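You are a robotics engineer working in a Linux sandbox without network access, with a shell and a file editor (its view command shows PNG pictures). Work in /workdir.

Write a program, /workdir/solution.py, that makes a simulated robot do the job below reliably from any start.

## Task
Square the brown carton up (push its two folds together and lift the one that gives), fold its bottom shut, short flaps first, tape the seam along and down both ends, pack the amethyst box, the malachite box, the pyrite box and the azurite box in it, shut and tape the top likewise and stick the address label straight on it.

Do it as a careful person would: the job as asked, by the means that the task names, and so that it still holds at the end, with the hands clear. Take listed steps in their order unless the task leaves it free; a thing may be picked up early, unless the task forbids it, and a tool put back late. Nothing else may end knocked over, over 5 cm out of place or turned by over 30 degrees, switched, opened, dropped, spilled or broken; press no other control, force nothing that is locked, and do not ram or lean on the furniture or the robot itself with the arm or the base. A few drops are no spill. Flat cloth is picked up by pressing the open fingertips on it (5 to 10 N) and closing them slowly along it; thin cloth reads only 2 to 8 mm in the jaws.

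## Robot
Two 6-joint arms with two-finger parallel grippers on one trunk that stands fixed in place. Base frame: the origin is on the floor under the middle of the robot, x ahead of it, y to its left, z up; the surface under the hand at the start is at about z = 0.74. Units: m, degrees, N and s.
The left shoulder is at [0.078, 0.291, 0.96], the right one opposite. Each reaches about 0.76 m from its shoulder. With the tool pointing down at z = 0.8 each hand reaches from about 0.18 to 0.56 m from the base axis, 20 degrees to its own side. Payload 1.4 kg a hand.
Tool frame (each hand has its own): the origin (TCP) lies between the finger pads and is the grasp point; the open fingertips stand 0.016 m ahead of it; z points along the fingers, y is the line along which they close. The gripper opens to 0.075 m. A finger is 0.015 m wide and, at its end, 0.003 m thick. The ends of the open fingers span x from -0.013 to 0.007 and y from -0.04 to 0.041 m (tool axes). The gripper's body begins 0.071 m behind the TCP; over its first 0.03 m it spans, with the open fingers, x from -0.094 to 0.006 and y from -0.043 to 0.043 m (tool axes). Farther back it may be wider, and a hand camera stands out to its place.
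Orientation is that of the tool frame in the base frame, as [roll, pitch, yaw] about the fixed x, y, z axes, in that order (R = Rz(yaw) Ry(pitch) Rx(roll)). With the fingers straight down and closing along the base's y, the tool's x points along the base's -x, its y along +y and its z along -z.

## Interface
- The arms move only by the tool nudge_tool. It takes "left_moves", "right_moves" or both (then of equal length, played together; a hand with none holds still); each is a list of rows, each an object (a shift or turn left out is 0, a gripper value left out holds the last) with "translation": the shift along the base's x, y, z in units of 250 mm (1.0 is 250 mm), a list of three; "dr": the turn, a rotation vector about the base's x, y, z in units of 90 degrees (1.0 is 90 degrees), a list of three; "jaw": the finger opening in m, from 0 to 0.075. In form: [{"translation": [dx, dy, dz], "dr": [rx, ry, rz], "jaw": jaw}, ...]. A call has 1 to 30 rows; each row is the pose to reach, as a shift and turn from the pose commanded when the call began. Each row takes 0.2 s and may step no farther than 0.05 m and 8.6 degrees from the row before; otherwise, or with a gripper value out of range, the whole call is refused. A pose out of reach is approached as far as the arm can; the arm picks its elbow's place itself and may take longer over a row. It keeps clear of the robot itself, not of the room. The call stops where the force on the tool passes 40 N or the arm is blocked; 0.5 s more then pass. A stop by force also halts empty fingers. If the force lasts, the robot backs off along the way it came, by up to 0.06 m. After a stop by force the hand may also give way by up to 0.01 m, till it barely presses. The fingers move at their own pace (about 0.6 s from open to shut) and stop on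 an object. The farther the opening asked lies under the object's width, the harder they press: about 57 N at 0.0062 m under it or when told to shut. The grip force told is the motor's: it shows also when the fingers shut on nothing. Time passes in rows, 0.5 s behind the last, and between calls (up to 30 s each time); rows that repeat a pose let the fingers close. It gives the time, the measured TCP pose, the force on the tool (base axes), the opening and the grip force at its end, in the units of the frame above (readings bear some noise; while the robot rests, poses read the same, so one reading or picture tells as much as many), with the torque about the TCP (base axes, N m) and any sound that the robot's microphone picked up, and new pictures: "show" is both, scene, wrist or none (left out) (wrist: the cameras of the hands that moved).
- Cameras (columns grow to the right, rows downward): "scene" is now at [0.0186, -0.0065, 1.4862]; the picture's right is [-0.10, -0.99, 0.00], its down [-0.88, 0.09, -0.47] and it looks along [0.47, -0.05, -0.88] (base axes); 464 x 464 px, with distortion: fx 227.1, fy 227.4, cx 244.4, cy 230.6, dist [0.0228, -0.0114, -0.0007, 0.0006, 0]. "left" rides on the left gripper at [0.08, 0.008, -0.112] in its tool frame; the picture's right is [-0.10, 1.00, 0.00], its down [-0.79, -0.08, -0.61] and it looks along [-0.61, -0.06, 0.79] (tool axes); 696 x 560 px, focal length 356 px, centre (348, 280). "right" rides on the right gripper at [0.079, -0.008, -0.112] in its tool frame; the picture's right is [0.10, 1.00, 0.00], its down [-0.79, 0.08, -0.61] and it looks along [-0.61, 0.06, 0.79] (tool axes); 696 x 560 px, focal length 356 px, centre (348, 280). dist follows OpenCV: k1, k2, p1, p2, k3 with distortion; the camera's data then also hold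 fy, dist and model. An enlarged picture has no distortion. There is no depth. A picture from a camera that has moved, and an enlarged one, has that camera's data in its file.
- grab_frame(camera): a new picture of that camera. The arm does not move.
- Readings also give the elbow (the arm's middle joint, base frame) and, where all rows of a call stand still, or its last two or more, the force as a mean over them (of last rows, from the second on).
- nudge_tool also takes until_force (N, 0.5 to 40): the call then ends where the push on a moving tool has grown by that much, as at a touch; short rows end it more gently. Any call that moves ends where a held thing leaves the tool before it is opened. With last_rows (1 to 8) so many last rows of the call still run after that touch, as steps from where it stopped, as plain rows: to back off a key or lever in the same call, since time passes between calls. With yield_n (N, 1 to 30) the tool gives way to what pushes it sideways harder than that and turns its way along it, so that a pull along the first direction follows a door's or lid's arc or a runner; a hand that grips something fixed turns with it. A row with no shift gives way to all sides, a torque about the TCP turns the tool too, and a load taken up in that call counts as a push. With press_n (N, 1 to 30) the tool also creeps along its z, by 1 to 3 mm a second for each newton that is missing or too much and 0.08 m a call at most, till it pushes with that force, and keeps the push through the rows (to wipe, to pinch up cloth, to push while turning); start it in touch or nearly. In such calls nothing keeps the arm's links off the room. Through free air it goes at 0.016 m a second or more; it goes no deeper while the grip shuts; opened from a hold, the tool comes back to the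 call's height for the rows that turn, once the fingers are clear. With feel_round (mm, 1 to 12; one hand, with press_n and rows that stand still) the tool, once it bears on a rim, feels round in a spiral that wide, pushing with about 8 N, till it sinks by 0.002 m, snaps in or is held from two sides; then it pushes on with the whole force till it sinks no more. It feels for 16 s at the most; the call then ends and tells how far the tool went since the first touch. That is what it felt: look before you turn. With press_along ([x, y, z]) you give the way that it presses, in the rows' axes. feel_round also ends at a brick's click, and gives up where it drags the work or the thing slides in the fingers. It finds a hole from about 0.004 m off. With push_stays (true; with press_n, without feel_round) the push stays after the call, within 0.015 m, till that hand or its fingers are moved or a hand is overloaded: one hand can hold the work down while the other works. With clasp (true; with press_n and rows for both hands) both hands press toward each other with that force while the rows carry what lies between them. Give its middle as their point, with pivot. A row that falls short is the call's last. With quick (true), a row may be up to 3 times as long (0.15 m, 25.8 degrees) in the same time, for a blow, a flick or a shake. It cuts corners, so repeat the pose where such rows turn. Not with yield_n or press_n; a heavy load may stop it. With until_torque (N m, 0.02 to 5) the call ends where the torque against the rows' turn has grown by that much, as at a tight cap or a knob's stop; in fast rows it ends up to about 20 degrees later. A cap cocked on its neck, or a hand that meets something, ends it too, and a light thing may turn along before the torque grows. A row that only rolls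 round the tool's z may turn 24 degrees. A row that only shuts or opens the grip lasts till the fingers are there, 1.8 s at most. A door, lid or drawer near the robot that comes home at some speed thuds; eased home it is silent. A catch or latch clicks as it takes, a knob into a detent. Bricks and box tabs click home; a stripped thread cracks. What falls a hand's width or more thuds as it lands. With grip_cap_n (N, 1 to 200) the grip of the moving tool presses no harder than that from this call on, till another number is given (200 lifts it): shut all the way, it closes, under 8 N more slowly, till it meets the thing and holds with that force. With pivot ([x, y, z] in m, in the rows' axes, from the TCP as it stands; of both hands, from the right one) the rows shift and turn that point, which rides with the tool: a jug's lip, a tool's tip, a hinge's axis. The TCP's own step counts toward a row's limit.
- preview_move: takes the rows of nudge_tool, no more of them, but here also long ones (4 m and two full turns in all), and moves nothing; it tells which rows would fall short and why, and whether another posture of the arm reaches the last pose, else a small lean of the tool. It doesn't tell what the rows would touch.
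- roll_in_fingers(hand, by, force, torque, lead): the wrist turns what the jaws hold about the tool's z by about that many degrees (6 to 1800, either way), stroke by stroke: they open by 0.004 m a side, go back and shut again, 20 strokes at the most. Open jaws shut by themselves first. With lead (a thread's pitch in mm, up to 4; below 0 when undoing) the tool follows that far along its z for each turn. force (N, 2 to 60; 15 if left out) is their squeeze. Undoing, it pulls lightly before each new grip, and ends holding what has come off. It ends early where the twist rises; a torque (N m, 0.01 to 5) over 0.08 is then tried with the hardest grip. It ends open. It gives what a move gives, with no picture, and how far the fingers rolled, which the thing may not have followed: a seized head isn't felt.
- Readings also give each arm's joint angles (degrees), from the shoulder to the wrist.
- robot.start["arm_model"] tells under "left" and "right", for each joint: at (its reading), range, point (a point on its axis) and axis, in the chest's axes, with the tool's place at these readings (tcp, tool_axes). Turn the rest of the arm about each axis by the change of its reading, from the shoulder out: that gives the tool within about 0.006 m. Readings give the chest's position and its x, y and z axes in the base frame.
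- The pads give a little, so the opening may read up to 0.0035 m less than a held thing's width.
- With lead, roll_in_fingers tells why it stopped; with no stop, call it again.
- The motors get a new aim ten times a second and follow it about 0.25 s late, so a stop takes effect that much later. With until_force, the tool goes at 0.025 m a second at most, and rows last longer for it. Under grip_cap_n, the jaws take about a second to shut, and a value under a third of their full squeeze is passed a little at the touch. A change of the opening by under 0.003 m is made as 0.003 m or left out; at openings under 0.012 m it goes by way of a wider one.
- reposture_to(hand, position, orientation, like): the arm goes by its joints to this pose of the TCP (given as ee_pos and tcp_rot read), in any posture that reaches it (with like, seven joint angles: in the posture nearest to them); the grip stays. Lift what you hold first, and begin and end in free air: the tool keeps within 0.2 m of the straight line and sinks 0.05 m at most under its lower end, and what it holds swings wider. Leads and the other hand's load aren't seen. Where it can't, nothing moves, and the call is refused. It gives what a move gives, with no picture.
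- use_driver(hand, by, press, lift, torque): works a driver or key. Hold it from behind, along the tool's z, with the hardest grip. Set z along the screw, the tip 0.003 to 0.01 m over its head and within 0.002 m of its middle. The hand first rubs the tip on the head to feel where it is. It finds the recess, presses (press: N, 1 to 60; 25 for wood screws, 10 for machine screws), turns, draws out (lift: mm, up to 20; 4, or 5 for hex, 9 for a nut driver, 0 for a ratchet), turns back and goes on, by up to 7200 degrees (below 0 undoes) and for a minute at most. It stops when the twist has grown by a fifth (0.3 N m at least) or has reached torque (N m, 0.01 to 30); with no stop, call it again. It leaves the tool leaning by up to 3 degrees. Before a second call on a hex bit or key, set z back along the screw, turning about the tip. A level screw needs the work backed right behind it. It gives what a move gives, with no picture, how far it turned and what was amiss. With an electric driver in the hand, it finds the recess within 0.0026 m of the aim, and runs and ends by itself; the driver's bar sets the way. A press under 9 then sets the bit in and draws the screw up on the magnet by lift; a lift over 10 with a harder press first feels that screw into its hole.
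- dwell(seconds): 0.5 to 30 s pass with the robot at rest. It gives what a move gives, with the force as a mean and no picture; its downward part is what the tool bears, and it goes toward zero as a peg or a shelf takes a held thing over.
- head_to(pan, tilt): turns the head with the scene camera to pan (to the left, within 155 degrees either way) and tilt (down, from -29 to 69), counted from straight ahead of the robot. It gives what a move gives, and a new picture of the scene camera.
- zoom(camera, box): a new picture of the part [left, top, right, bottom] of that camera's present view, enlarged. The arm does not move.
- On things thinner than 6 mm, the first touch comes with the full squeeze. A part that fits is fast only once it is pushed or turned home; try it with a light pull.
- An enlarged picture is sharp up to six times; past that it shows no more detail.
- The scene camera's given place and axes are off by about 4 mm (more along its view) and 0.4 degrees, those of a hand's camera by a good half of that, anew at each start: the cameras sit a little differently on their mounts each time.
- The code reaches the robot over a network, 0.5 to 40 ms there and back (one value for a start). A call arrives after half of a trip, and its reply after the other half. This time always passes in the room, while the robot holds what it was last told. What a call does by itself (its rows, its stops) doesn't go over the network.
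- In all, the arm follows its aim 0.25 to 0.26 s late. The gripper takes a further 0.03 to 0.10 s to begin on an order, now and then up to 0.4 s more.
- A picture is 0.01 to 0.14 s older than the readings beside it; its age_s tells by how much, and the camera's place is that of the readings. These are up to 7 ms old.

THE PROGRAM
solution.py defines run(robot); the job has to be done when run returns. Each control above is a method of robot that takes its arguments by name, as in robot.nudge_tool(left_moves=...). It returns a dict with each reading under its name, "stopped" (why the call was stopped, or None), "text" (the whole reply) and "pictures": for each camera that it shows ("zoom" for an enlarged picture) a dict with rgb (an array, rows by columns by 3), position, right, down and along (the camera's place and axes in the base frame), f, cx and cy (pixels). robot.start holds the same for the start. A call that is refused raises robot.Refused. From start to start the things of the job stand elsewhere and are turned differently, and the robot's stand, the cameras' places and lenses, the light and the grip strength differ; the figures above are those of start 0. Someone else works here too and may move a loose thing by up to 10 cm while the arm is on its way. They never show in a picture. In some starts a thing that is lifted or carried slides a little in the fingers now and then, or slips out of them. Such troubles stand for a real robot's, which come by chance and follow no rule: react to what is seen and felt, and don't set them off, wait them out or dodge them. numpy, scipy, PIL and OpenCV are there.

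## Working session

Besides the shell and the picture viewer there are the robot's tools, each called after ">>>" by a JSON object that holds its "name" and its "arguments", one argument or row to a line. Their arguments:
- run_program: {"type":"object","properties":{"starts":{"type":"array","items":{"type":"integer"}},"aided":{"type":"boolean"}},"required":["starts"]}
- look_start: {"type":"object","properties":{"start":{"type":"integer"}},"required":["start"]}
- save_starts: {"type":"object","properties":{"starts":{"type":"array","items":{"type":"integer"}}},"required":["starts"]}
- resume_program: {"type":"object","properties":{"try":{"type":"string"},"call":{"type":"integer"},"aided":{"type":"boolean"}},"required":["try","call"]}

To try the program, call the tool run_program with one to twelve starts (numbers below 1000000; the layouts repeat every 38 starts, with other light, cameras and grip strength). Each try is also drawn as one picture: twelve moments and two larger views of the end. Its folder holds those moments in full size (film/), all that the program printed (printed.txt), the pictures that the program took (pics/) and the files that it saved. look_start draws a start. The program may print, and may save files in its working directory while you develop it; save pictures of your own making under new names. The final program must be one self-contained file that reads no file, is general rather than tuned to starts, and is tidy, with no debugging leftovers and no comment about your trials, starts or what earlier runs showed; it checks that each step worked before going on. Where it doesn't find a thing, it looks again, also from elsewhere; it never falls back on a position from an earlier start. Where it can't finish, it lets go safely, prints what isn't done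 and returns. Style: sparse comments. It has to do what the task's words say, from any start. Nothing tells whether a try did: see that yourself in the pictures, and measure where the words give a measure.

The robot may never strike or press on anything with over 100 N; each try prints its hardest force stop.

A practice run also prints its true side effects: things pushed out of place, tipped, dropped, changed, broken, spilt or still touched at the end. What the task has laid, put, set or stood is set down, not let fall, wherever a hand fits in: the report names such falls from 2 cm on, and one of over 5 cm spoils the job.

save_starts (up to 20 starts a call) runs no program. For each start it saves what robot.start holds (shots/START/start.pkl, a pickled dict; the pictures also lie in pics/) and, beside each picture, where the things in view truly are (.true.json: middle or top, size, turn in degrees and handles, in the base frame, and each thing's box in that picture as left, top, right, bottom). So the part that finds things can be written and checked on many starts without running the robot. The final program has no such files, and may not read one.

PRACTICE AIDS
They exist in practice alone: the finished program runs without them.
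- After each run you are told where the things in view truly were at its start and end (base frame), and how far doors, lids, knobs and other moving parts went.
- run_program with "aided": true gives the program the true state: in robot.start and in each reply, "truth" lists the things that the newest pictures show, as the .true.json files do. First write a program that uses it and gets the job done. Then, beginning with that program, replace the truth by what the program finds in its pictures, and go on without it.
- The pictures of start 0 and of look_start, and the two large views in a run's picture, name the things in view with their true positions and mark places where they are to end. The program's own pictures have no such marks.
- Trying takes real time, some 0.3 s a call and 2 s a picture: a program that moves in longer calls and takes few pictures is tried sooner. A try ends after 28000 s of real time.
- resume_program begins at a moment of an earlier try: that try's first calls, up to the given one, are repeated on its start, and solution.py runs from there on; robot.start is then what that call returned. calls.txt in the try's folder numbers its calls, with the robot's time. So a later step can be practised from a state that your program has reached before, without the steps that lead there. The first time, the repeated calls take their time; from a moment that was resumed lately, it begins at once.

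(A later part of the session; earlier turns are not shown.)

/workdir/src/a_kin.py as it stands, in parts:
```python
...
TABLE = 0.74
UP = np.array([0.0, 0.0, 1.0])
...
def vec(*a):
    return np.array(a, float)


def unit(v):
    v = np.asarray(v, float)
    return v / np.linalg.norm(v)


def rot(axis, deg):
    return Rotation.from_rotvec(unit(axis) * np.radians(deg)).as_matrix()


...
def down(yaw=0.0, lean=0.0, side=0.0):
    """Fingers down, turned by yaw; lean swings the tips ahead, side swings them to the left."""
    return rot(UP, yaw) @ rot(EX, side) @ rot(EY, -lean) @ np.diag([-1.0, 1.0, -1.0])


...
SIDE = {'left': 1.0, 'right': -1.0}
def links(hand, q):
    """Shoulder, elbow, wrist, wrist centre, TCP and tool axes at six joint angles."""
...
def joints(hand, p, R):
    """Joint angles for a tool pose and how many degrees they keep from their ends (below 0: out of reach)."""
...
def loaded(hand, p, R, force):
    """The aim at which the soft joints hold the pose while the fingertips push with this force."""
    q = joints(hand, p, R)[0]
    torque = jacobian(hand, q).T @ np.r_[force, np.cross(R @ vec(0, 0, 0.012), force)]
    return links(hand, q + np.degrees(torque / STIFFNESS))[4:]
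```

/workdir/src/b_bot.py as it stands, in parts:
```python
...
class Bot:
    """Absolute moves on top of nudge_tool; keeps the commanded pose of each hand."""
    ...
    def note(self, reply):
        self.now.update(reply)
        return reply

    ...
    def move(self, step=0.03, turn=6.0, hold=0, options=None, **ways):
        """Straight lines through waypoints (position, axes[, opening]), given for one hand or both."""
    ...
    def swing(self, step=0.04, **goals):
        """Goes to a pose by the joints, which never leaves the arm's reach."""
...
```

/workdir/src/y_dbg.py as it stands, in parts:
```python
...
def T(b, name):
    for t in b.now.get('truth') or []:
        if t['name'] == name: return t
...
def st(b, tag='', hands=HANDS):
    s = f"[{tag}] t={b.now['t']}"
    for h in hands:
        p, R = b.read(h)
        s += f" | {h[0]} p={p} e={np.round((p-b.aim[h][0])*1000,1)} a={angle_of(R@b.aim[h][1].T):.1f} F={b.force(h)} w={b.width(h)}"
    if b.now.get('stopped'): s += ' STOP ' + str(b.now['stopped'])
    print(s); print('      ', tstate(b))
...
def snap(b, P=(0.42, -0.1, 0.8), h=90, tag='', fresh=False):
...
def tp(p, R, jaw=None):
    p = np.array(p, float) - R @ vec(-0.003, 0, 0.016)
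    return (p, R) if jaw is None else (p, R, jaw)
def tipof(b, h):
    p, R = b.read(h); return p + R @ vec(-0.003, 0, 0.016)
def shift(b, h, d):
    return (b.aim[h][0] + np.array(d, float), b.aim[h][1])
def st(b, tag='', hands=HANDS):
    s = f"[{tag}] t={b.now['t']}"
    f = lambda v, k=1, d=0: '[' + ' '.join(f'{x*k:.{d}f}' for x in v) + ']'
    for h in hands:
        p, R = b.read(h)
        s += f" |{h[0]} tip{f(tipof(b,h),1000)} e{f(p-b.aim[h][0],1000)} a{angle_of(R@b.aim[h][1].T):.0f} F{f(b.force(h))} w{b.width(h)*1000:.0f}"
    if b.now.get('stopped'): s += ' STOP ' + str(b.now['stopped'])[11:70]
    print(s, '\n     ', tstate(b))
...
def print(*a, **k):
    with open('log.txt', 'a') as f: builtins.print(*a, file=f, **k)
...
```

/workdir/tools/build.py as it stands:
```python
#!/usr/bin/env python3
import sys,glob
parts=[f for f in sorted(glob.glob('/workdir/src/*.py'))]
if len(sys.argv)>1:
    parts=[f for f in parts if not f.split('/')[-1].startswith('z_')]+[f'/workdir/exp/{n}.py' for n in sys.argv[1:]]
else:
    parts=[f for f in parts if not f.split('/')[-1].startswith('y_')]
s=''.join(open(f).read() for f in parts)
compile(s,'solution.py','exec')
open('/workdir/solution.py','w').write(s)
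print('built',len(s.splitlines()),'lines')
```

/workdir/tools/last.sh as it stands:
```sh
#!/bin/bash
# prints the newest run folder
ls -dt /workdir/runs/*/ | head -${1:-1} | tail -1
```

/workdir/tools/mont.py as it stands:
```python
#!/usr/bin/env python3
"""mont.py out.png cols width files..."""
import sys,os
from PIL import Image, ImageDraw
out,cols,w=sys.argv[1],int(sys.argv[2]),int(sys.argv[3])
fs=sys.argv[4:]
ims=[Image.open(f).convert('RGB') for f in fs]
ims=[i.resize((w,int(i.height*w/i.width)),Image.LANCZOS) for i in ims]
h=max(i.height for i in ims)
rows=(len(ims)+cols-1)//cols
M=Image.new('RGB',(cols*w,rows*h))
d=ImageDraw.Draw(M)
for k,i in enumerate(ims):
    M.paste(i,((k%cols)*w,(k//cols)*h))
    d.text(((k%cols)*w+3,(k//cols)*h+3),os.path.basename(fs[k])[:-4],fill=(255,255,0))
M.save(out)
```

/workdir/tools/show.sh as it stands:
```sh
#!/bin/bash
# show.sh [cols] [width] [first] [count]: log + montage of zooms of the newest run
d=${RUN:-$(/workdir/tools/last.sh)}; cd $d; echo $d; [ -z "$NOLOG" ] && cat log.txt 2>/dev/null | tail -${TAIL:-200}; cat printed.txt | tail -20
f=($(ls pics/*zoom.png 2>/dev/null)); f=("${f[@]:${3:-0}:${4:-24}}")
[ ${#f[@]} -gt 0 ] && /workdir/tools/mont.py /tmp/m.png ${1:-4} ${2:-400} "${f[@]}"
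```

View /tmp/m.png

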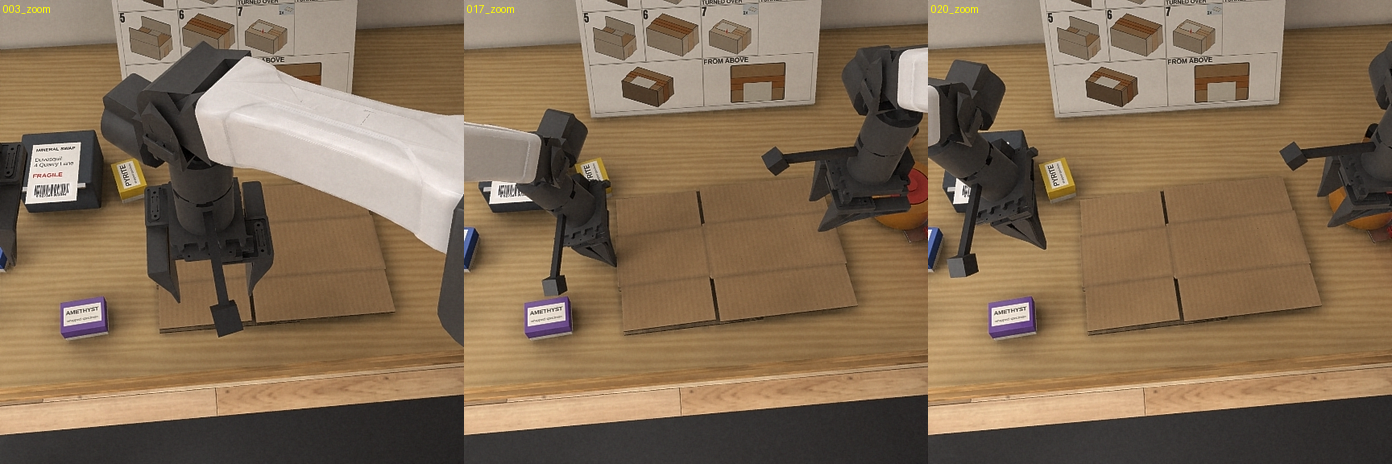

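```bash
cd /workdir; cat > src/a_shape.py <<'E'


# --------------------------------------------------------------- clearance

def hand_balls(opening):
    """Balls (x, y, z, radius) in tool axes that fill the gripper and its camera."""
    balls = [(0.08, 0, -0.112, 0.022), (0.045, 0, -0.122, 0.01), (0.01, 0, -0.135, 0.01),
             (-0.044, 0, -0.105, 0.032), (-0.044, 0, -0.14, 0.032), (-0.044, 0, -0.17, 0.034),
             (-0.08, 0, -0.092, 0.016)]
    for s in (-1, 1):
        y = opening / 2
        balls += [(-0.003, s * (y + 0.002), 0.01, 0.006), (-0.006, s * (y + 0.004), -0.006, 0.009),
                  (-0.006, s * (y + 0.009), -0.028, 0.011), (-0.024, s * (y + 0.009), -0.032, 0.011),
                  (-0.008, s * (y + 0.022), -0.053, 0.014), (-0.034, s * (y + 0.02), -0.056, 0.015),
                  (-0.06, s * (y + 0.02), -0.064, 0.014),
                  (-0.008, s * 0.034, -0.08, 0.013), (-0.044, s * 0.034, -0.08, 0.013), (-0.08, s * 0.034, -0.08, 0.013)]
    return np.array(balls)


def arm_balls(hand, p, R, opening, q=None):
    """Middles and radii of balls that fill the hand, the wrist and the forearm."""
    q = joints(hand, p, R)[0] if q is None else q
    _, elbow, wrist, centre = links(hand, q)[:4]
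    across = unit(np.cross(UP, centre - vec(0.06, 0.3 * SIDE[hand], 0)))
    front = np.cross(unit(centre - wrist), across)
    balls = hand_balls(opening)
    more = [centre + front * 0.055, wrist + front * 0.04, wrist, wrist * 0.7 + elbow * 0.3, wrist * 0.4 + elbow * 0.6]
    return np.vstack([p + balls[:, :3] @ R.T, more]), np.r_[balls[:, 3], 0.042, 0.04, 0.045, 0.04, 0.04]


def block(centre, size, yaw):
    return np.asarray(centre, float), np.asarray(size, float) / 2, rot(UP, yaw)


def gap(middles, radii, blocks):
    """Least distance of the balls from the blocks; below 0 where they overlap."""
    least = np.inf
    for centre, half, R in blocks:
        d = np.abs((middles - centre) @ R) - half
        d = np.linalg.norm(np.maximum(d, 0), axis=1) + np.minimum(d.max(axis=1), 0)
        least = min(least, (d - radii).min())
    return least
E
cat >> src/y_dbg.py <<'E'
def true_blocks(b):
    out = []
    for t in b.now['truth']:
        if t['name'].endswith(('box', 'label', 'feeder', 'gun')):
            out.append(block(t['centre'], t['size'], t['yaw']))
    return out
def clear(b, h, pose, jaw):
    m, r = arm_balls(h, pose[0], pose[1], jaw)
    big = r > 0.0095
    return round(gap(m, r, true_blocks(b)), 3), round((m[big, 2] - r[big]).min() - TABLE, 3), round(joints(h, pose[0], pose[1])[1])
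E
cat > exp/sq2.py <<'E'

def openup(b, cy=-0.035, cx=0.43, F=18, top=90):
    RR=down(-90,0); RL=down(0,0,-25)
    b.swing(left=tp((cx,cy+0.125,0.86),down(0),0.05),right=tp((cx,cy-0.265,0.86),RR,0.05))
    b.move(left=[tp((cx-0.01,cy+0.125,0.80),RL,0),tp((cx-0.01,cy+0.125,0.735),RL)],right=[tp((cx,cy-0.265,0.80),RR),tp((cx,cy-0.265,0.738),RR)],step=0.015)
    A=vec(cx-0.005,cy+0.112,0.737); yB=cy-0.105+0.007
    def fold(a,r=0.14): return vec(cx,yB-r*np.cos(np.radians(a))-0.006,0.737+r*np.sin(np.radians(a)))
    def at(a,f):
        RL=down(-np.interp(a,[30,80],[0,35]),np.interp(a,[30,80],[0,25]),-np.interp(a,[30,80],[25,50]))
        RL=rot(UP,np.interp(a,[30,80],[0,35]))@down(0,0,-np.interp(a,[30,80],[25,58]))
        u=unit(A-fold(a))
        print(clear(b,'left',tp(A,RL),0))
        b.move(step=0.008,turn=3,left=[loaded('left',*tp(A,RL),vec(0,-f*u[1],-2))],right=[loaded('right',*tp(fold(a),RR),f*u)]); st(b,f'open {a} {f}')
    for a,f in ((2,2),(2,F),(10,F),(20,F),(30,12),(45,8),(60,6),(75,4),(90,3)):
        at(a,f)
    return at,fold,RR

def run(robot):
    b=Bot(robot)
    b.note(robot.head_to(pan=-5,tilt=58))
    C=(0.43,-0.05,0.80)
    at,fold,RR=openup(b)
    snap(b,C,90,'90')
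    for top in (90,105,120):
        at(top,3)
        snap(b,C,90,f'{top}')
        for a in (80,65,50):
            b.move(right=[tp(fold(a),RR)],step=0.01); st(b,f'back {a}')
        at(75,4)
E
tools/build.py sq2
```

```text
built 364 lines
```

>>> {"name": "run_program", "arguments": {
  "starts": [4],
  "aided": true
}}

```text
start 4: the program ran to its end; ended at 49 s after 32 calls; force stops 0; side effects: swap carton is still touched; swap carton right is still touched; swap carton left is still touched; picture: runs/014_start4/film.png
truly, at the start (base frame, m): brown carton middle [0.43, -0.035, 0.742], turned -90.0 degrees; amethyst box middle [0.335, 0.172, 0.757], turned -85.0 degrees; brown carton inside top [0.387, -0.035, 0.813], turned -90.0 degrees; malachite box middle [0.328, 0.37, 0.757], turned -53.0 degrees; pyrite box middle [0.577, 0.111, 0.757], turned 16.0 degrees; azurite box middle [0.462, 0.319, 0.757], turned -9.0 degrees; address label middle [0.56, 0.22, 0.815], turned -90.0 degrees; brown carton left bottom flap middle [0.35, 0.0, 0.748], turned to 0.0 degrees (shut 90.0, open 0.0); brown carton front bottom flap middle [0.346, -0.035, 0.742], turned to 0.0 degrees (shut 90.0, open 0.0); brown carton left wall middle [0.429, 0.0, 0.748], turned to 2.0 degrees (shut 90.0, open 0.0); brown carton back bottom flap middle [0.346, -0.175, 0.751], turned to 0.0 degrees (shut 90.0, open 0.0); brown carton back wall middle [0.43, -0.175, 0.751], turned to 178.0 degrees (shut 90.0, open 0.0); brown carton left top flap middle [0.509, 0.0, 0.748], turned to 0.0 degrees (shut 90.0, open 0.0); brown carton front top flap middle [0.513, -0.035, 0.742], turned to 0.0 degrees (shut 90.0, open 0.0); label feeder middle [0.586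, 0.22, 0.777], turned -90.0 degrees; brown carton back top flap middle [0.513, -0.175, 0.751], turned to 0.0 degrees (shut 90.0, open 0.0)
truly, at the end (base frame, m): brown carton middle [0.432, -0.034, 0.742], turned -88.0 degrees; amethyst box middle [0.335, 0.172, 0.757], turned -85.0 degrees; brown carton inside top [0.39, -0.035, 0.814], turned -88.0 degrees; malachite box middle [0.328, 0.37, 0.757], turned -53.0 degrees; pyrite box middle [0.577, 0.111, 0.757], turned 16.0 degrees; azurite box middle [0.462, 0.319, 0.757], turned -9.0 degrees; address label middle [0.56, 0.22, 0.815], turned -90.0 degrees; brown carton left wall middle [0.429, 0.065, 0.815], turned to 83.8 degrees (shut 90.0, open 0.0); brown carton right wall middle [0.435, -0.149, 0.813], turned to 83.8 degrees (shut 90.0, open 0.0); brown carton left bottom flap middle [0.349, 0.063, 0.815], turned to 0.0 degrees (shut 90.0, open 0.0); brown carton left top flap middle [0.509, 0.067, 0.815], turned to 0.0 degrees (shut 90.0, open 0.0); brown carton back wall middle [0.432, -0.05, 0.885], turned to 96.2 degrees (shut 90.0, open 0.0); brown carton right bottom flap middle [0.355, -0.151, 0.813], turned to -0.0 degrees (shut 90.0, open 0.0); brown carton right top flap middle [0.515, -0.146, 0.813], turned to -0.0 degrees (shut 90.0, open 0.0); brown carton back bottom flap middle [0.348, -0.052, 0.885], turned to 0.0 degrees (shut 90.0, open 0.0); brown carton front bottom flap middle [0.348, -0.036, 0.743], turned to 0.0 degrees (shut 90.0, open 0.0)
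truly, parts that move: brown carton left bottom flap turns from 90 (shut) to 0 (open) degrees: 0 at the start, 0 to 0 on the way, 0 at the end; brown carton front bottom flap turns from 90 (shut) to 0 (open) degrees: 0 at the start, 0 to 0 on the way, 0 at the end; brown carton left wall turns from 90 (shut) to 0 (open) degrees: 2 at the start, 2 to 128.5 on the way, 83.8 at the end; brown carton back bottom flap turns from 90 (shut) to 0 (open) degrees: 0 at the start, 0 to 0 on the way, 0 at the end; brown carton back wall turns from 90 (shut) to 0 (open) degrees: 178 at the start, 51.5 to 178 on the way, 96.2 at the end; brown carton left top flap turns from 90 (shut) to 0 (open) degrees: 0 at the start, 0 to 0 on the way, 0 at the end; brown carton front top flap turns from 90 (shut) to 0 (open) degrees: 0 at the start, 0 to 0.2 on the way, 0.2 at the end; brown carton back top flap turns from 90 (shut) to 0 (open) degrees: 0 at the start, 0 to 0 on the way, 0 at the end
```

```bash
/workdir/tools/show.sh 4 400 | sed 's/ B(l.*//'
```

```text
/workdir/runs/014_start4/
(np.float64(0.021), np.float64(0.022), 59)
[open 2 2] t=8.0 |l tip[423 82 742] e[-1 10 8] a2 F[-1 4 4] w0 |r tip[429 -276 744] e[1 -6 1] a1 F[0 -2 2] w50 
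      C[0.428, -0.022, 0.742] y-89 t0 W 2/?/178
(np.float64(0.021), np.float64(0.022), 59)
[open 2 18] t=10.6 |l tip[422 77 744] e[-2 75 -28] a17 F[-3 19 4] w0 |r tip[428 -269 744] e[13 -71 -17] a17 F[-3 -17 2] w50 
      C[0.427, -0.022, 0.742] y-89 t0 W 2/?/178
(np.float64(0.021), np.float64(0.022), 59)
[open 10 18] t=11.8 |l tip[422 77 744] e[-2 75 -28] a17 F[-2 18 6] w0 |r tip[427 -269 757] e[13 -72 -22] a17 F[-0 -16 -1] w50 
      C[0.427, -0.022, 0.742] y-89 t0 W 6/?/174
(np.float64(0.021), np.float64(0.022), 59)
[open 20 18] t=12.9 |l tip[422 77 744] e[-2 75 -27] a17 F[-2 19 4] w0 |r tip[428 -265 782] e[15 -73 -18] a17 F[1 -16 2] w50 
      C[0.428, -0.022, 0.742] y-89 t0 W 16/?/164
(np.float64(0.021), np.float64(0.022), 59)
[open 30 12] t=14.3 |l tip[423 79 743] e[-3 51 -12] a11 F[2 12 5] w0 |r tip[429 -258 804] e[9 -50 -10] a11 F[1 -10 1] w50 
      C[0.428, -0.022, 0.742] y-89 t0 W 26/?/154
(np.float64(0.014), np.float64(0.017), 57)
[open 45 8] t=15.6 |l tip[424 82 743] e[3 29 -3] a6 F[-0 10 5] w0 |r tip[431 -236 837] e[6 -32 -1] a7 F[-1 -7 4] w50 
      C[0.428, -0.021, 0.742] y-89 t0 W 42/?/138
(np.float64(0.018), np.float64(0.011), 53)
[open 60 6] t=17.4 |l tip[423 84 742] e[6 20 2] a3 F[-1 10 7] w0 |r tip[431 -209 861] e[5 -24 3] a5 F[-2 -7 5] w50 
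      C[0.428, -0.022, 0.742] y-88 t0 W 57/?/123
(np.float64(0.006), np.float64(0.004), 43)
[open 75 4] t=18.9 |l tip[433 83 741] e[16 12 6] a3 F[0 8 4] w0 |r tip[431 -176 878] e[3 -16 7] a3 F[-0 -4 6] w50 
      C[0.428, -0.026, 0.742] y-88 t0 W 74/?/106
(np.float64(-0.0), np.float64(0.001), 33)
[open 90 3] t=20.5 |l tip[431 80 741] e[14 6 9] a3 F[1 4 3] w0 |r tip[431 -136 884] e[2 -8 8] a2 F[-2 -1 4] w50 
      C[0.431, -0.03, 0.743] y-89 t1 W 92/?/88
[90] t=20.5 |l tip[431 80 741] e[14 6 9] a3 F[1 4 3] w0 |r tip[431 -136 884] e[2 -8 8] a2 F[-2 -1 4] w50 
      C[0.431, -0.03, 0.743] y-89 t1 W 92/92/88
(np.float64(-0.0), np.float64(0.001), 33)
[open 90 3] t=21.3 |l tip[431 80 741] e[14 6 9] a3 F[1 5 3] w0 |r tip[431 -136 884] e[2 -8 9] a2 F[-1 -1 3] w50 
      C[0.431, -0.03, 0.743] y-89 t1 W 92/92/88
[90] t=21.3 |l tip[431 80 741] e[14 6 9] a3 F[1 5 3] w0 |r tip[431 -136 884] e[2 -8 9] a2 F[-1 -1 3] w50 
      C[0.431, -0.03, 0.743] y-89 t1 W 92/92/88
[back 80] t=22.7 |l tip[431 80 741] e[14 6 9] a3 F[1 5 4] w0 |r tip[432 -163 883] e[2 0 8] a1 F[3 -0 3] w50 
      C[0.431, -0.03, 0.742] y-89 t0 W 82/82/98
[back 65] t=24.1 |l tip[431 80 741] e[14 6 9] a3 F[1 5 4] w0 |r tip[432 -200 871] e[2 -2 7] a1 F[-2 -1 2] w50 
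      C[0.432, -0.029, 0.742] y-89 t0 W 65/65/115
[back 50] t=25.4 |l tip[431 80 741] e[14 6 9] a3 F[0 5 5] w0 |r tip[433 -232 851] e[2 -3 7] a1 F[-0 -0 2] w50 
      C[0.432, -0.03, 0.742] y-89 t0 W 50/50/130
(np.float64(0.006), np.float64(0.004), 43)
[open 75 4] t=28.0 |l tip[430 78 741] e[14 7 6] a3 F[-1 5 3] w0 |r tip[432 -166 881] e[4 -7 10] a2 F[-4 -3 2] w50 
      C[0.431, -0.031, 0.742] y-89 t0 W 81/81/99
(np.float64(-0.0), np.float64(0.001), 33)
[open 105 3] t=30.3 |l tip[430 78 740] e[13 4 9] a3 F[0 4 3] w0 |r tip[430 -94 877] e[2 -2 7] a1 F[-2 -3 3] w50 
      C[0.431, -0.032, 0.743] y-88 t1 W 111/111/69
[105] t=30.3 |l tip[430 78 740] e[13 4 9] a3 F[0 4 3] w0 |r tip[430 -94 877] e[2 -2 7] a1 F[-2 -3 3] w50 
      C[0.431, -0.032, 0.743] y-88 t1 W 111/111/69
[back 80] t=32.5 |l tip[430 78 741] e[13 4 9] a3 F[-0 3 3] w0 |r tip[433 -160 883] e[3 3 8] a1 F[3 1 3] w50 
      C[0.431, -0.032, 0.742] y-88 t0 W 84/84/96
[back 65] t=33.9 |l tip[430 78 741] e[13 4 9] a3 F[0 3 3] w0 |r tip[434 -199 872] e[4 -1 8] a1 F[0 -0 3] w50 
      C[0.431, -0.032, 0.742] y-88 t0 W 67/67/113
[back 50] t=35.2 |l tip[430 78 741] e[13 4 9] a3 F[1 4 4] w0 |r tip[435 -233 852] e[4 -4 8] a1 F[0 -1 2] w50 
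      C[0.431, -0.032, 0.742] y-88 t0 W 51/51/129
(np.float64(0.006), np.float64(0.004), 43)
[open 75 4] t=37.8 |l tip[429 77 741] e[12 6 7] a3 F[-1 3 3] w0 |r tip[432 -164 881] e[4 -5 10] a1 F[-2 -2 4] w50 
      C[0.431, -0.033, 0.742] y-88 t0 W 82/82/98
(np.float64(-0.0), np.float64(0.001), 33)
[open 120 3] t=41.0 |l tip[429 77 740] e[11 3 9] a3 F[2 2 3] w0 |r tip[429 -67 860] e[0 -8 4] a1 F[-1 -4 1] w50 
      C[0.43, -0.041, 0.746] y-87 t2 W 128/128/52
[120] t=41.0 |l tip[429 77 740] e[11 3 9] a3 F[2 2 3] w0 |r tip[429 -67 860] e[0 -8 4] a1 F[-1 -4 1] w50 
      C[0.43, -0.041, 0.746] y-87 t2 W 128/128/52
[back 80] t=43.8 |l tip[428 77 741] e[11 3 9] a3 F[1 3 3] w0 |r tip[434 -159 883] e[4 4 8] a2 F[-2 1 3] w50 
      C[0.43, -0.041, 0.742] y-87 t0 W 89/89/91
[back 65] t=45.1 |l tip[428 77 741] e[11 3 9] a3 F[1 3 4] w0 |r tip[435 -196 876] e[5 2 13] a2 F[1 -1 4] w50 
      C[0.43, -0.041, 0.742] y-87 t0 W 73/73/107
[back 50] t=46.5 |l tip[428 77 741] e[11 2 9] a3 F[1 3 3] w0 |r tip[434 -233 853] e[3 -4 9] a1 F[-3 -2 2] w50 
      C[0.433, -0.033, 0.742] y-89 t0 W 52/52/128
(np.float64(0.006), np.float64(0.004), 43)
[open 75 4] t=49.0 |l tip[428 75 741] e[12 5 7] a3 F[-2 4 2] w0 |r tip[433 -162 882] e[4 -3 11] a1 F[-3 -1 1] w50 
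      C[0.432, -0.034, 0.742] y-88 t0 W 84/84/96
```

View /tmp/m.png

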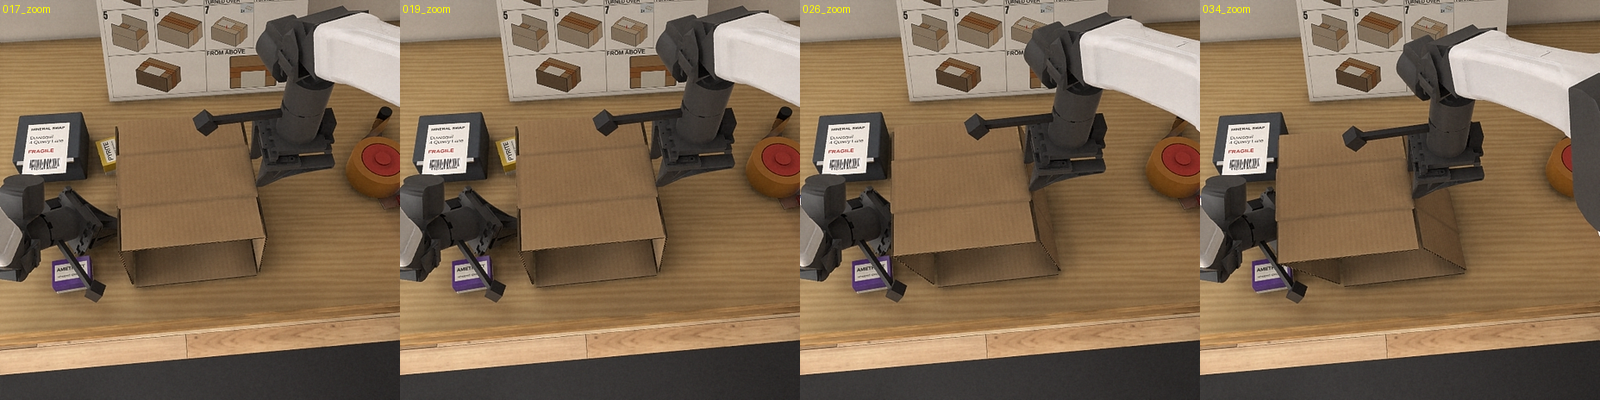

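```bash
cd /workdir; sed -n 10,16p runs/014_start4/calls.txt; cat >> src/y_dbg.py <<'E'
_rows = Bot.rows
def _logged(self, paths, **o):
    r = _rows(self, paths, **o)
    with open('aims.pkl', 'ab') as f: pickle.dump((self.now['t'], self.aim, self.jaw), f)
    return r
Bot.rows = _logged
def restore(b, *runs):
    import os
    for run in runs:
        fn = f'/workdir/runs/{run}/aims.pkl'
        if not os.path.exists(fn): continue
        with open(fn, 'rb') as f:
            while True:
                try: t, aim, jaw = pickle.load(f)
                except EOFError: break
                if t <= b.now['t'] + 0.05: b.aim, b.jaw = aim, jaw
E
cat > exp/sq3.py <<'E'

def run(robot):
    b=Bot(robot)
    import os; print(os.getcwd(), os.path.exists('/workdir/runs'))
    C=(0.43,-0.05,0.80); cx=0.43; yB=-0.135; RR=down(-90,0)
    def fold(a,r=0.125): return vec(cx,yB-r*np.cos(np.radians(a))-0.004,0.737+r*np.sin(np.radians(a)))
    def release(tag):
        b.move(right=[shift(b,'right',(0,-0.02,0.04)),shift(b,'right',(0,-0.02,0.08))],step=0.01,hold=3); st(b,'released '+tag,['right'])
        b.note(robot.dwell(seconds=4)); st(b,'later',['right'])
    snap(b,C,90,'start')
    release('90')
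    snap(b,C,90,'rel')
    for top in (105,120,135):
        a0=T(b,'brown carton left wall')['now']
        if a0<25: break
        p=fold(a0-12,0.125)
        if a0<60: p=fold(a0,0.14)+vec(0,-0.02,-0.015)
        b.move(right=[tp((cx,p[1],0.95),RR),tp(p,RR)])
        b.move(right=[tp(fold(a),RR) for a in np.arange(a0,top+1,5)],step=0.012); st(b,f'at {top}',['right'])
        b.note(robot.dwell(seconds=2))
        release(str(top))
        snap(b,C,90,'rel')
E
tools/build.py sq3
```

```text
10 17.4 s nudge_tool
11 18.9 s nudge_tool
12 20.5 s nudge_tool
13 20.5 s grab_frame
14 20.6 s zoom
15 21.3 s nudge_tool
16 21.4 s zoom
built 373 lines
```

>>> {"name": "resume_program", "arguments": {
  "try": "014_start4",
  "call": 12,
  "aided": true
}}

```text
start 4: the program ran to its end; ended at 60 s after 17 calls; force stops 0; side effects: none; picture: runs/015_start4/film.png
truly, at the start (base frame, m): brown carton middle [0.43, -0.035, 0.742], turned -90.0 degrees; amethyst box middle [0.335, 0.172, 0.757], turned -85.0 degrees; brown carton inside top [0.387, -0.035, 0.813], turned -90.0 degrees; malachite box middle [0.328, 0.37, 0.757], turned -53.0 degrees; pyrite box middle [0.577, 0.111, 0.757], turned 16.0 degrees; azurite box middle [0.462, 0.319, 0.757], turned -9.0 degrees; address label middle [0.56, 0.22, 0.815], turned -90.0 degrees; brown carton left bottom flap middle [0.35, 0.0, 0.748], turned to 0.0 degrees (shut 90.0, open 0.0); brown carton front bottom flap middle [0.346, -0.035, 0.742], turned to 0.0 degrees (shut 90.0, open 0.0); brown carton left wall middle [0.429, 0.0, 0.748], turned to 2.0 degrees (shut 90.0, open 0.0); brown carton back bottom flap middle [0.346, -0.175, 0.751], turned to 0.0 degrees (shut 90.0, open 0.0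); brown carton back wall middle [0.43, -0.175, 0.751], turned to 178.0 degrees (shut 90.0, open 0.0); brown carton left top flap middle [0.509, 0.0, 0.748], turned to 0.0 degrees (shut 90.0, open 0.0); brown carton front top flap middle [0.513, -0.035, 0.742], turned to 0.0 degrees (shut 90.0, open 0.0); label feeder middle [0.586, 0.22, 0.777], turned -90.0 degrees; brown carton back top flap middle [0.513, -0.175, 0.751], turned to 0.0 degrees (shut 90.0, open 0.0)
truly, at the end (base frame, m): brown carton middle [0.425, -0.047, 0.742], turned -89.0 degrees; amethyst box middle [0.335, 0.172, 0.757], turned -85.0 degrees; brown carton inside top [0.383, -0.048, 0.813], turned -89.0 degrees; malachite box middle [0.328, 0.37, 0.757], turned -53.0 degrees; pyrite box middle [0.577, 0.111, 0.757], turned 16.0 degrees; azurite box middle [0.462, 0.319, 0.757], turned -9.0 degrees; address label middle [0.56, 0.22, 0.815], turned -90.0 degrees; brown carton left wall middle [0.424, -0.007, 0.77], turned to 20.6 degrees (shut 90.0, open 0.0); brown carton left bottom flap middle [0.344, -0.008, 0.77], turned to -0.0 degrees (shut 90.0, open 0.0); brown carton left top flap middle [0.504, -0.005, 0.77], turned to -0.0 degrees (shut 90.0, open 0.0); brown carton front bottom flap middle [0.341, -0.048, 0.742], turned to 0.3 degrees (shut 90.0, open 0.0); brown carton front top flap middle [0.509, -0.045, 0.742], turned to 0.1 degrees (shut 90.0, open 0.0); brown carton back wall middle [0.428, -0.178, 0.795], turned to 159.4 degrees (shut 90.0, open 0.0); brown carton back top flap middle [0.512, -0.176, 0.795], turned to 0.1 degrees (shut 90.0, open 0.0); brown carton back bottom flap middle [0.344, -0.179, 0.795], turned to 0.0 degrees (shut 90.0, open 0.0); label feeder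 middle [0.586, 0.22, 0.777], turned -90.0 degrees
truly, parts that move: brown carton left bottom flap turns from 90 (shut) to 0 (open) degrees: 0 at the start, 0 to 0 on the way, -0 at the end; brown carton front bottom flap turns from 90 (shut) to 0 (open) degrees: 0 at the start, 0 to 0.3 on the way, 0.3 at the end; brown carton left wall turns from 90 (shut) to 0 (open) degrees: 2 at the start, 2 to 92.4 on the way, 20.6 at the end; brown carton back bottom flap turns from 90 (shut) to 0 (open) degrees: 0 at the start, 0 to 0 on the way, 0 at the end; brown carton back wall turns from 90 (shut) to 0 (open) degrees: 178 at the start, 87.6 to 178 on the way, 159.4 at the end; brown carton left top flap turns from 90 (shut) to 0 (open) degrees: 0 at the start, 0 to 0 on the way, -0 at the end; brown carton front top flap turns from 90 (shut) to 0 (open) degrees: 0 at the start, 0 to 0.2 on the way, 0.1 at the end; brown carton back top flap turns from 90 (shut) to 0 (open) degrees: 0 at the start, 0 to 0.1 on the way, 0.1 at the end
```

```bash
/workdir/tools/show.sh 5 320 | sed 's/ B(l.*//'
```

```text
/workdir/runs/015_start4/
/workdir/runs/015_start4 True
[start] t=20.5 |l tip[431 80 741] e[0 0 0] a0 F[1 3 3] w0 |r tip[430 -136 884] e[0 0 0] a0 F[-2 -2 3] w50 
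      C[0.431, -0.03, 0.743] y-89 t1 W 92/92/88
[released 90] t=23.5 |r tip[429 -152 952] e[-1 4 -12] a1 F[-0 -1 -0] w50 
      C[0.431, -0.025, 0.777] y-88 t19 W 63/63/117
[later] t=28.1 |r tip[429 -152 952] e[-1 4 -12] a1 F[0 -0 1] w50 
      C[0.431, -0.025, 0.777] y-88 t19 W 63/63/117
[rel] t=28.1 |l tip[431 80 741] e[0 -0 0] a0 F[0 4 3] w0 |r tip[429 -152 952] e[-1 4 -12] a1 F[0 -0 1] w50 
      C[0.431, -0.025, 0.777] y-88 t19 W 63/63/117
[at 105] t=32.8 |r tip[430 -106 851] e[0 5 -8] a1 F[1 0 -0] w50 
      C[0.431, -0.067, 0.742] y-91 t0 W 34/34/146
[released 105] t=38.3 |r tip[428 -125 926] e[-2 7 -13] a2 F[0 -0 -1] w50 
      C[0.431, -0.067, 0.742] y-91 t0 W 34/34/146
[later] t=42.8 |r tip[428 -125 926] e[-2 7 -13] a2 F[1 1 -1] w50 
      C[0.431, -0.067, 0.742] y-91 t0 W 34/34/146
[rel] t=42.8 |l tip[428 76 741] e[-3 -4 0] a1 F[1 2 2] w0 |r tip[428 -125 926] e[-2 7 -13] a2 F[1 1 -1] w50 
      C[0.431, -0.067, 0.742] y-91 t0 W 34/?/146
[at 120] t=50.0 |r tip[427 -73 839] e[-3 6 -7] a1 F[-2 -1 -1] w50 
      C[0.425, -0.047, 0.742] y-89 t0 W 21/?/159
[released 120] t=55.5 |r tip[428 -91 913] e[-2 7 -13] a2 F[0 -0 0] w50 
      C[0.425, -0.047, 0.742] y-89 t0 W 21/?/159
[later] t=60.0 |r tip[428 -91 913] e[-1 7 -13] a2 F[-0 0 -0] w50 
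      C[0.425, -0.047, 0.742] y-89 t0 W 21/?/159
[rel] t=60.0 |l tip[428 75 741] e[-3 -5 0] a1 F[1 2 4] w0 |r tip[428 -91 913] e[-1 7 -13] a2 F[-0 0 -0] w50 
      C[0.425, -0.047, 0.742] y-89 t0 W 21/?/159
```

View /tmp/m.png

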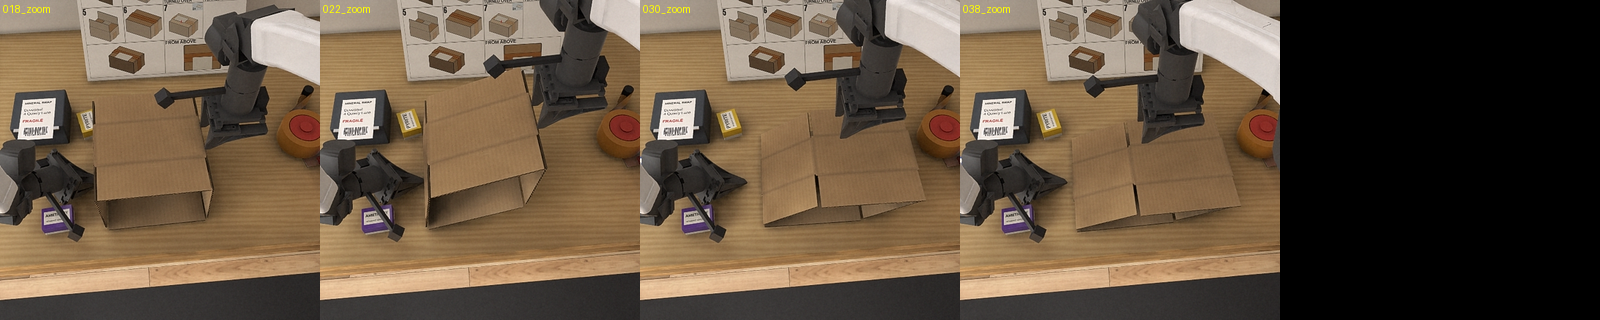

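```bash
cd /workdir; cat > exp/sq3.py <<'E'

def run(robot):
    b=Bot(robot)
    C=(0.43,-0.05,0.80); cx=0.43; yB=-0.135; RR=down(-90,0)
    def fold(a,r=0.125): return vec(cx,yB-r*np.cos(np.radians(a))-0.004,0.737+r*np.sin(np.radians(a)))
    snap(b,C,90,'start')
    def release(tag):
        for k in range(3):
            b.move(right=[tp((cx,tipof(b,'right')[1]-0.055,0.89),RR)],step=0.012); st(b,'releasing '+tag,['right'])
        b.note(robot.dwell(seconds=6)); st(b,'later',['right'])
    release('90')
    for top in (110,125):
        a0=T(b,'brown carton left wall')['now']; cy=T(b,'brown carton')['centre'][1]
        z=0.737+0.14*np.sin(np.radians(a0))-0.012
        b.move(right=[tp((cx,min(tipof(b,'right')[1],cy-0.13-0.14*np.cos(np.radians(a0))),z),RR)])
        b.move(right=[tp(fold(a,0.135)+vec(0,0.012,-0.005),RR) for a in np.arange(a0,top+1,5)],step=0.012); st(b,f'at {top}',['right'])
        snap(b,C,90,'top')
        release(str(top))
    snap(b,C,90,'rel')
E
tools/build.py sq3
```

```text
built 370 lines
```

>>> {"name": "resume_program", "arguments": {
  "try": "014_start4",
  "call": 12,
  "aided": true
}}

```text
start 4: the program ran to its end; ended at 67 s after 21 calls; force stops 0; side effects: swap carton is still touched; picture: runs/016_start4/film.png
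truly, at the start (base frame, m): brown carton middle [0.43, -0.035, 0.742], turned -90.0 degrees; amethyst box middle [0.335, 0.172, 0.757], turned -85.0 degrees; brown carton inside top [0.387, -0.035, 0.813], turned -90.0 degrees; malachite box middle [0.328, 0.37, 0.757], turned -53.0 degrees; pyrite box middle [0.577, 0.111, 0.757], turned 16.0 degrees; azurite box middle [0.462, 0.319, 0.757], turned -9.0 degrees; address label middle [0.56, 0.22, 0.815], turned -90.0 degrees; brown carton left bottom flap middle [0.35, 0.0, 0.748], turned to 0.0 degrees (shut 90.0, open 0.0); brown carton front bottom flap middle [0.346, -0.035, 0.742], turned to 0.0 degrees (shut 90.0, open 0.0); brown carton left wall middle [0.429, 0.0, 0.748], turned to 2.0 degrees (shut 90.0, open 0.0); brown carton back bottom flap middle [0.346, -0.175, 0.751], turned to 0.0 degrees (shut 90.0, open 0.0); brown carton back wall middle [0.43, -0.175, 0.751], turned to 178.0 degrees (shut 90.0, open 0.0); brown carton left top flap middle [0.509, 0.0, 0.748], turned to 0.0 degrees (shut 90.0, open 0.0); brown carton front top flap middle [0.513, -0.035, 0.742], turned to 0.0 degrees (shut 90.0, open 0.0); label feeder middle [0.586, 0.22, 0.777], turned -90.0 degrees; brown carton back top flap middle [0.513, -0.175, 0.751], turned to 0.0 degrees (shut 90.0, open 0.0)
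truly, at the end (base frame, m): brown carton middle [0.439, -0.032, 0.742], turned -87.0 degrees; amethyst box middle [0.335, 0.172, 0.757], turned -85.0 degrees; brown carton inside top [0.397, -0.034, 0.813], turned -87.0 degrees; malachite box middle [0.328, 0.37, 0.757], turned -53.0 degrees; pyrite box middle [0.577, 0.111, 0.757], turned 16.0 degrees; address label middle [0.56, 0.22, 0.815], turned -90.0 degrees; brown carton left wall middle [0.436, 0.019, 0.788], turned to 37.6 degrees (shut 90.0, open 0.0); brown carton left bottom flap middle [0.357, 0.015, 0.788], turned to 0.0 degrees (shut 90.0, open 0.0); brown carton left top flap middle [0.516, 0.022, 0.788], turned to 0.0 degrees (shut 90.0, open 0.0); brown carton back wall middle [0.444, -0.143, 0.831], turned to 142.4 degrees (shut 90.0, open 0.0); brown carton front bottom flap middle [0.355, -0.036, 0.742], turned to 0.0 degrees (shut 90.0, open 0.0); brown carton right bottom flap middle [0.366, -0.197, 0.785], turned to -0.0 degrees (shut 90.0, open 0.0); brown carton back bottom flap middle [0.36, -0.147, 0.831], turned to 0.0 degrees (shut 90.0, open 0.0); brown carton front top flap middle [0.523, -0.028, 0.743], turned to 1.2 degrees (shut 90.0, open 0.0); brown carton back top flap middle [0.528, -0.139, 0.831], turned to 0.0 degrees (shut 90.0, open 0.0); red tape gun middle [0.464, -0.406, 0.769], turned 10.0 degrees
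truly, parts that move: brown carton left bottom flap turns from 90 (shut) to 0 (open) degrees: 0 at the start, 0 to 0 on the way, 0 at the end; brown carton front bottom flap turns from 90 (shut) to 0 (open) degrees: 0 at the start, 0 to 0 on the way, 0 at the end; brown carton left wall turns from 90 (shut) to 0 (open) degrees: 2 at the start, 2 to 92.4 on the way, 37.6 at the end; brown carton back bottom flap turns from 90 (shut) to 0 (open) degrees: 0 at the start, 0 to 0 on the way, 0 at the end; brown carton back wall turns from 90 (shut) to 0 (open) degrees: 178 at the start, 87.6 to 178 on the way, 142.4 at the end; brown carton left top flap turns from 90 (shut) to 0 (open) degrees: 0 at the start, 0 to 0 on the way, 0 at the end; brown carton front top flap turns from 90 (shut) to 0 (open) degrees: 0 at the start, 0 to 3.3 on the way, 1.2 at the end; brown carton back top flap turns from 90 (shut) to 0 (open) degrees: 0 at the start, 0 to 0 on the way, 0 at the end
```

```bash
/workdir/tools/show.sh 5 320 | sed 's/ B(l.*//'
```

```text
/workdir/runs/016_start4/
[start] t=20.5 |l tip[431 80 741] e[0 0 0] a0 F[1 3 3] w0 |r tip[430 -136 884] e[0 0 0] a0 F[-2 -2 3] w50 
      C[0.431, -0.03, 0.743] y-89 t1 W 92/92/88
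[releasing 90] t=22.1 |r tip[428 -186 880] e[-2 5 -10] a2 F[-0 -1 -1] w50 
      C[0.429, -0.03, 0.743] y-89 t0 W 72/72/108
[releasing 90] t=23.7 |r tip[428 -233 879] e[-2 8 -11] a2 F[2 0 0] w50 
      C[0.429, -0.033, 0.742] y-89 t0 W 36/36/144
[releasing 90] t=25.0 |r tip[429 -280 881] e[-1 8 -9] a2 F[-1 -0 -1] w50 
      C[0.429, -0.033, 0.742] y-89 t0 W 36/36/144
[later] t=31.5 |r tip[429 -280 882] e[-1 8 -8] a1 F[-0 -0 -0] w50 
      C[0.429, -0.033, 0.742] y-89 t0 W 36/36/144
[at 110] t=36.8 |r tip[428 -112 862] e[-2 -21 0] a4 F[-2 -9 4] w50 
      C[0.433, -0.017, 0.798] y-88 t31 W 69/69/111
[top] t=36.8 |l tip[430 78 741] e[-1 -2 0] a0 F[0 3 3] w0 |r tip[428 -112 862] e[-2 -21 0] a4 F[-2 -9 4] w50 
      C[0.433, -0.017, 0.798] y-88 t31 W 69/69/111
[releasing 110] t=38.9 |r tip[429 -163 879] e[-1 4 -11] a1 F[3 1 -0] w50 
      C[0.433, -0.025, 0.781] y-88 t21 W 57/57/123
[releasing 110] t=40.4 |r tip[428 -213 879] e[-2 5 -11] a2 F[4 -0 0] w50 
      C[0.432, -0.031, 0.753] y-89 t6 W 56/56/124
[releasing 110] t=42.0 |r tip[427 -262 879] e[-2 6 -11] a2 F[-1 1 -1] w50 
      C[0.432, -0.033, 0.742] y-89 t0 W 37/37/143
[later] t=48.5 |r tip[427 -262 880] e[-2 6 -10] a2 F[1 1 0] w50 
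      C[0.432, -0.033, 0.742] y-89 t0 W 37/37/143
[at 125] t=54.4 |r tip[426 -116 848] e[-3 -58 0] a10 F[-0 -13 8] w50 
      C[0.437, -0.021, 0.79] y-88 t26 W 80/80/100
[top] t=54.4 |l tip[430 79 741] e[-1 -2 0] a0 F[0 4 4] w0 |r tip[426 -116 848] e[-3 -58 0] a10 F[-0 -13 8] w50 
      C[0.437, -0.021, 0.79] y-88 t26 W 80/80/100
[releasing 125] t=57.2 |r tip[429 -166 877] e[-0 5 -13] a1 F[-0 0 0] w50 
      C[0.438, -0.025, 0.778] y-88 t20 W 58/58/122
[releasing 125] t=58.7 |r tip[428 -216 878] e[-2 5 -12] a2 F[-0 1 -0] w50 
      C[0.439, -0.031, 0.749] y-87 t4 W 57/57/123
[releasing 125] t=60.3 |r tip[428 -266 880] e[-1 6 -11] a2 F[0 0 -0] w50 
      C[0.439, -0.032, 0.742] y-87 t0 W 38/38/142
[later] t=66.8 |r tip[429 -266 880] e[-1 6 -10] a2 F[0 -1 -0] w50 
      C[0.439, -0.032, 0.742] y-87 t0 W 38/38/142
[rel] t=66.8 |l tip[429 77 741] e[-2 -3 0] a0 F[1 3 3] w0 |r tip[429 -266 880] e[-1 6 -10] a2 F[0 -1 -0] w50 
      C[0.439, -0.032, 0.742] y-87 t0 W 38/38/142
```

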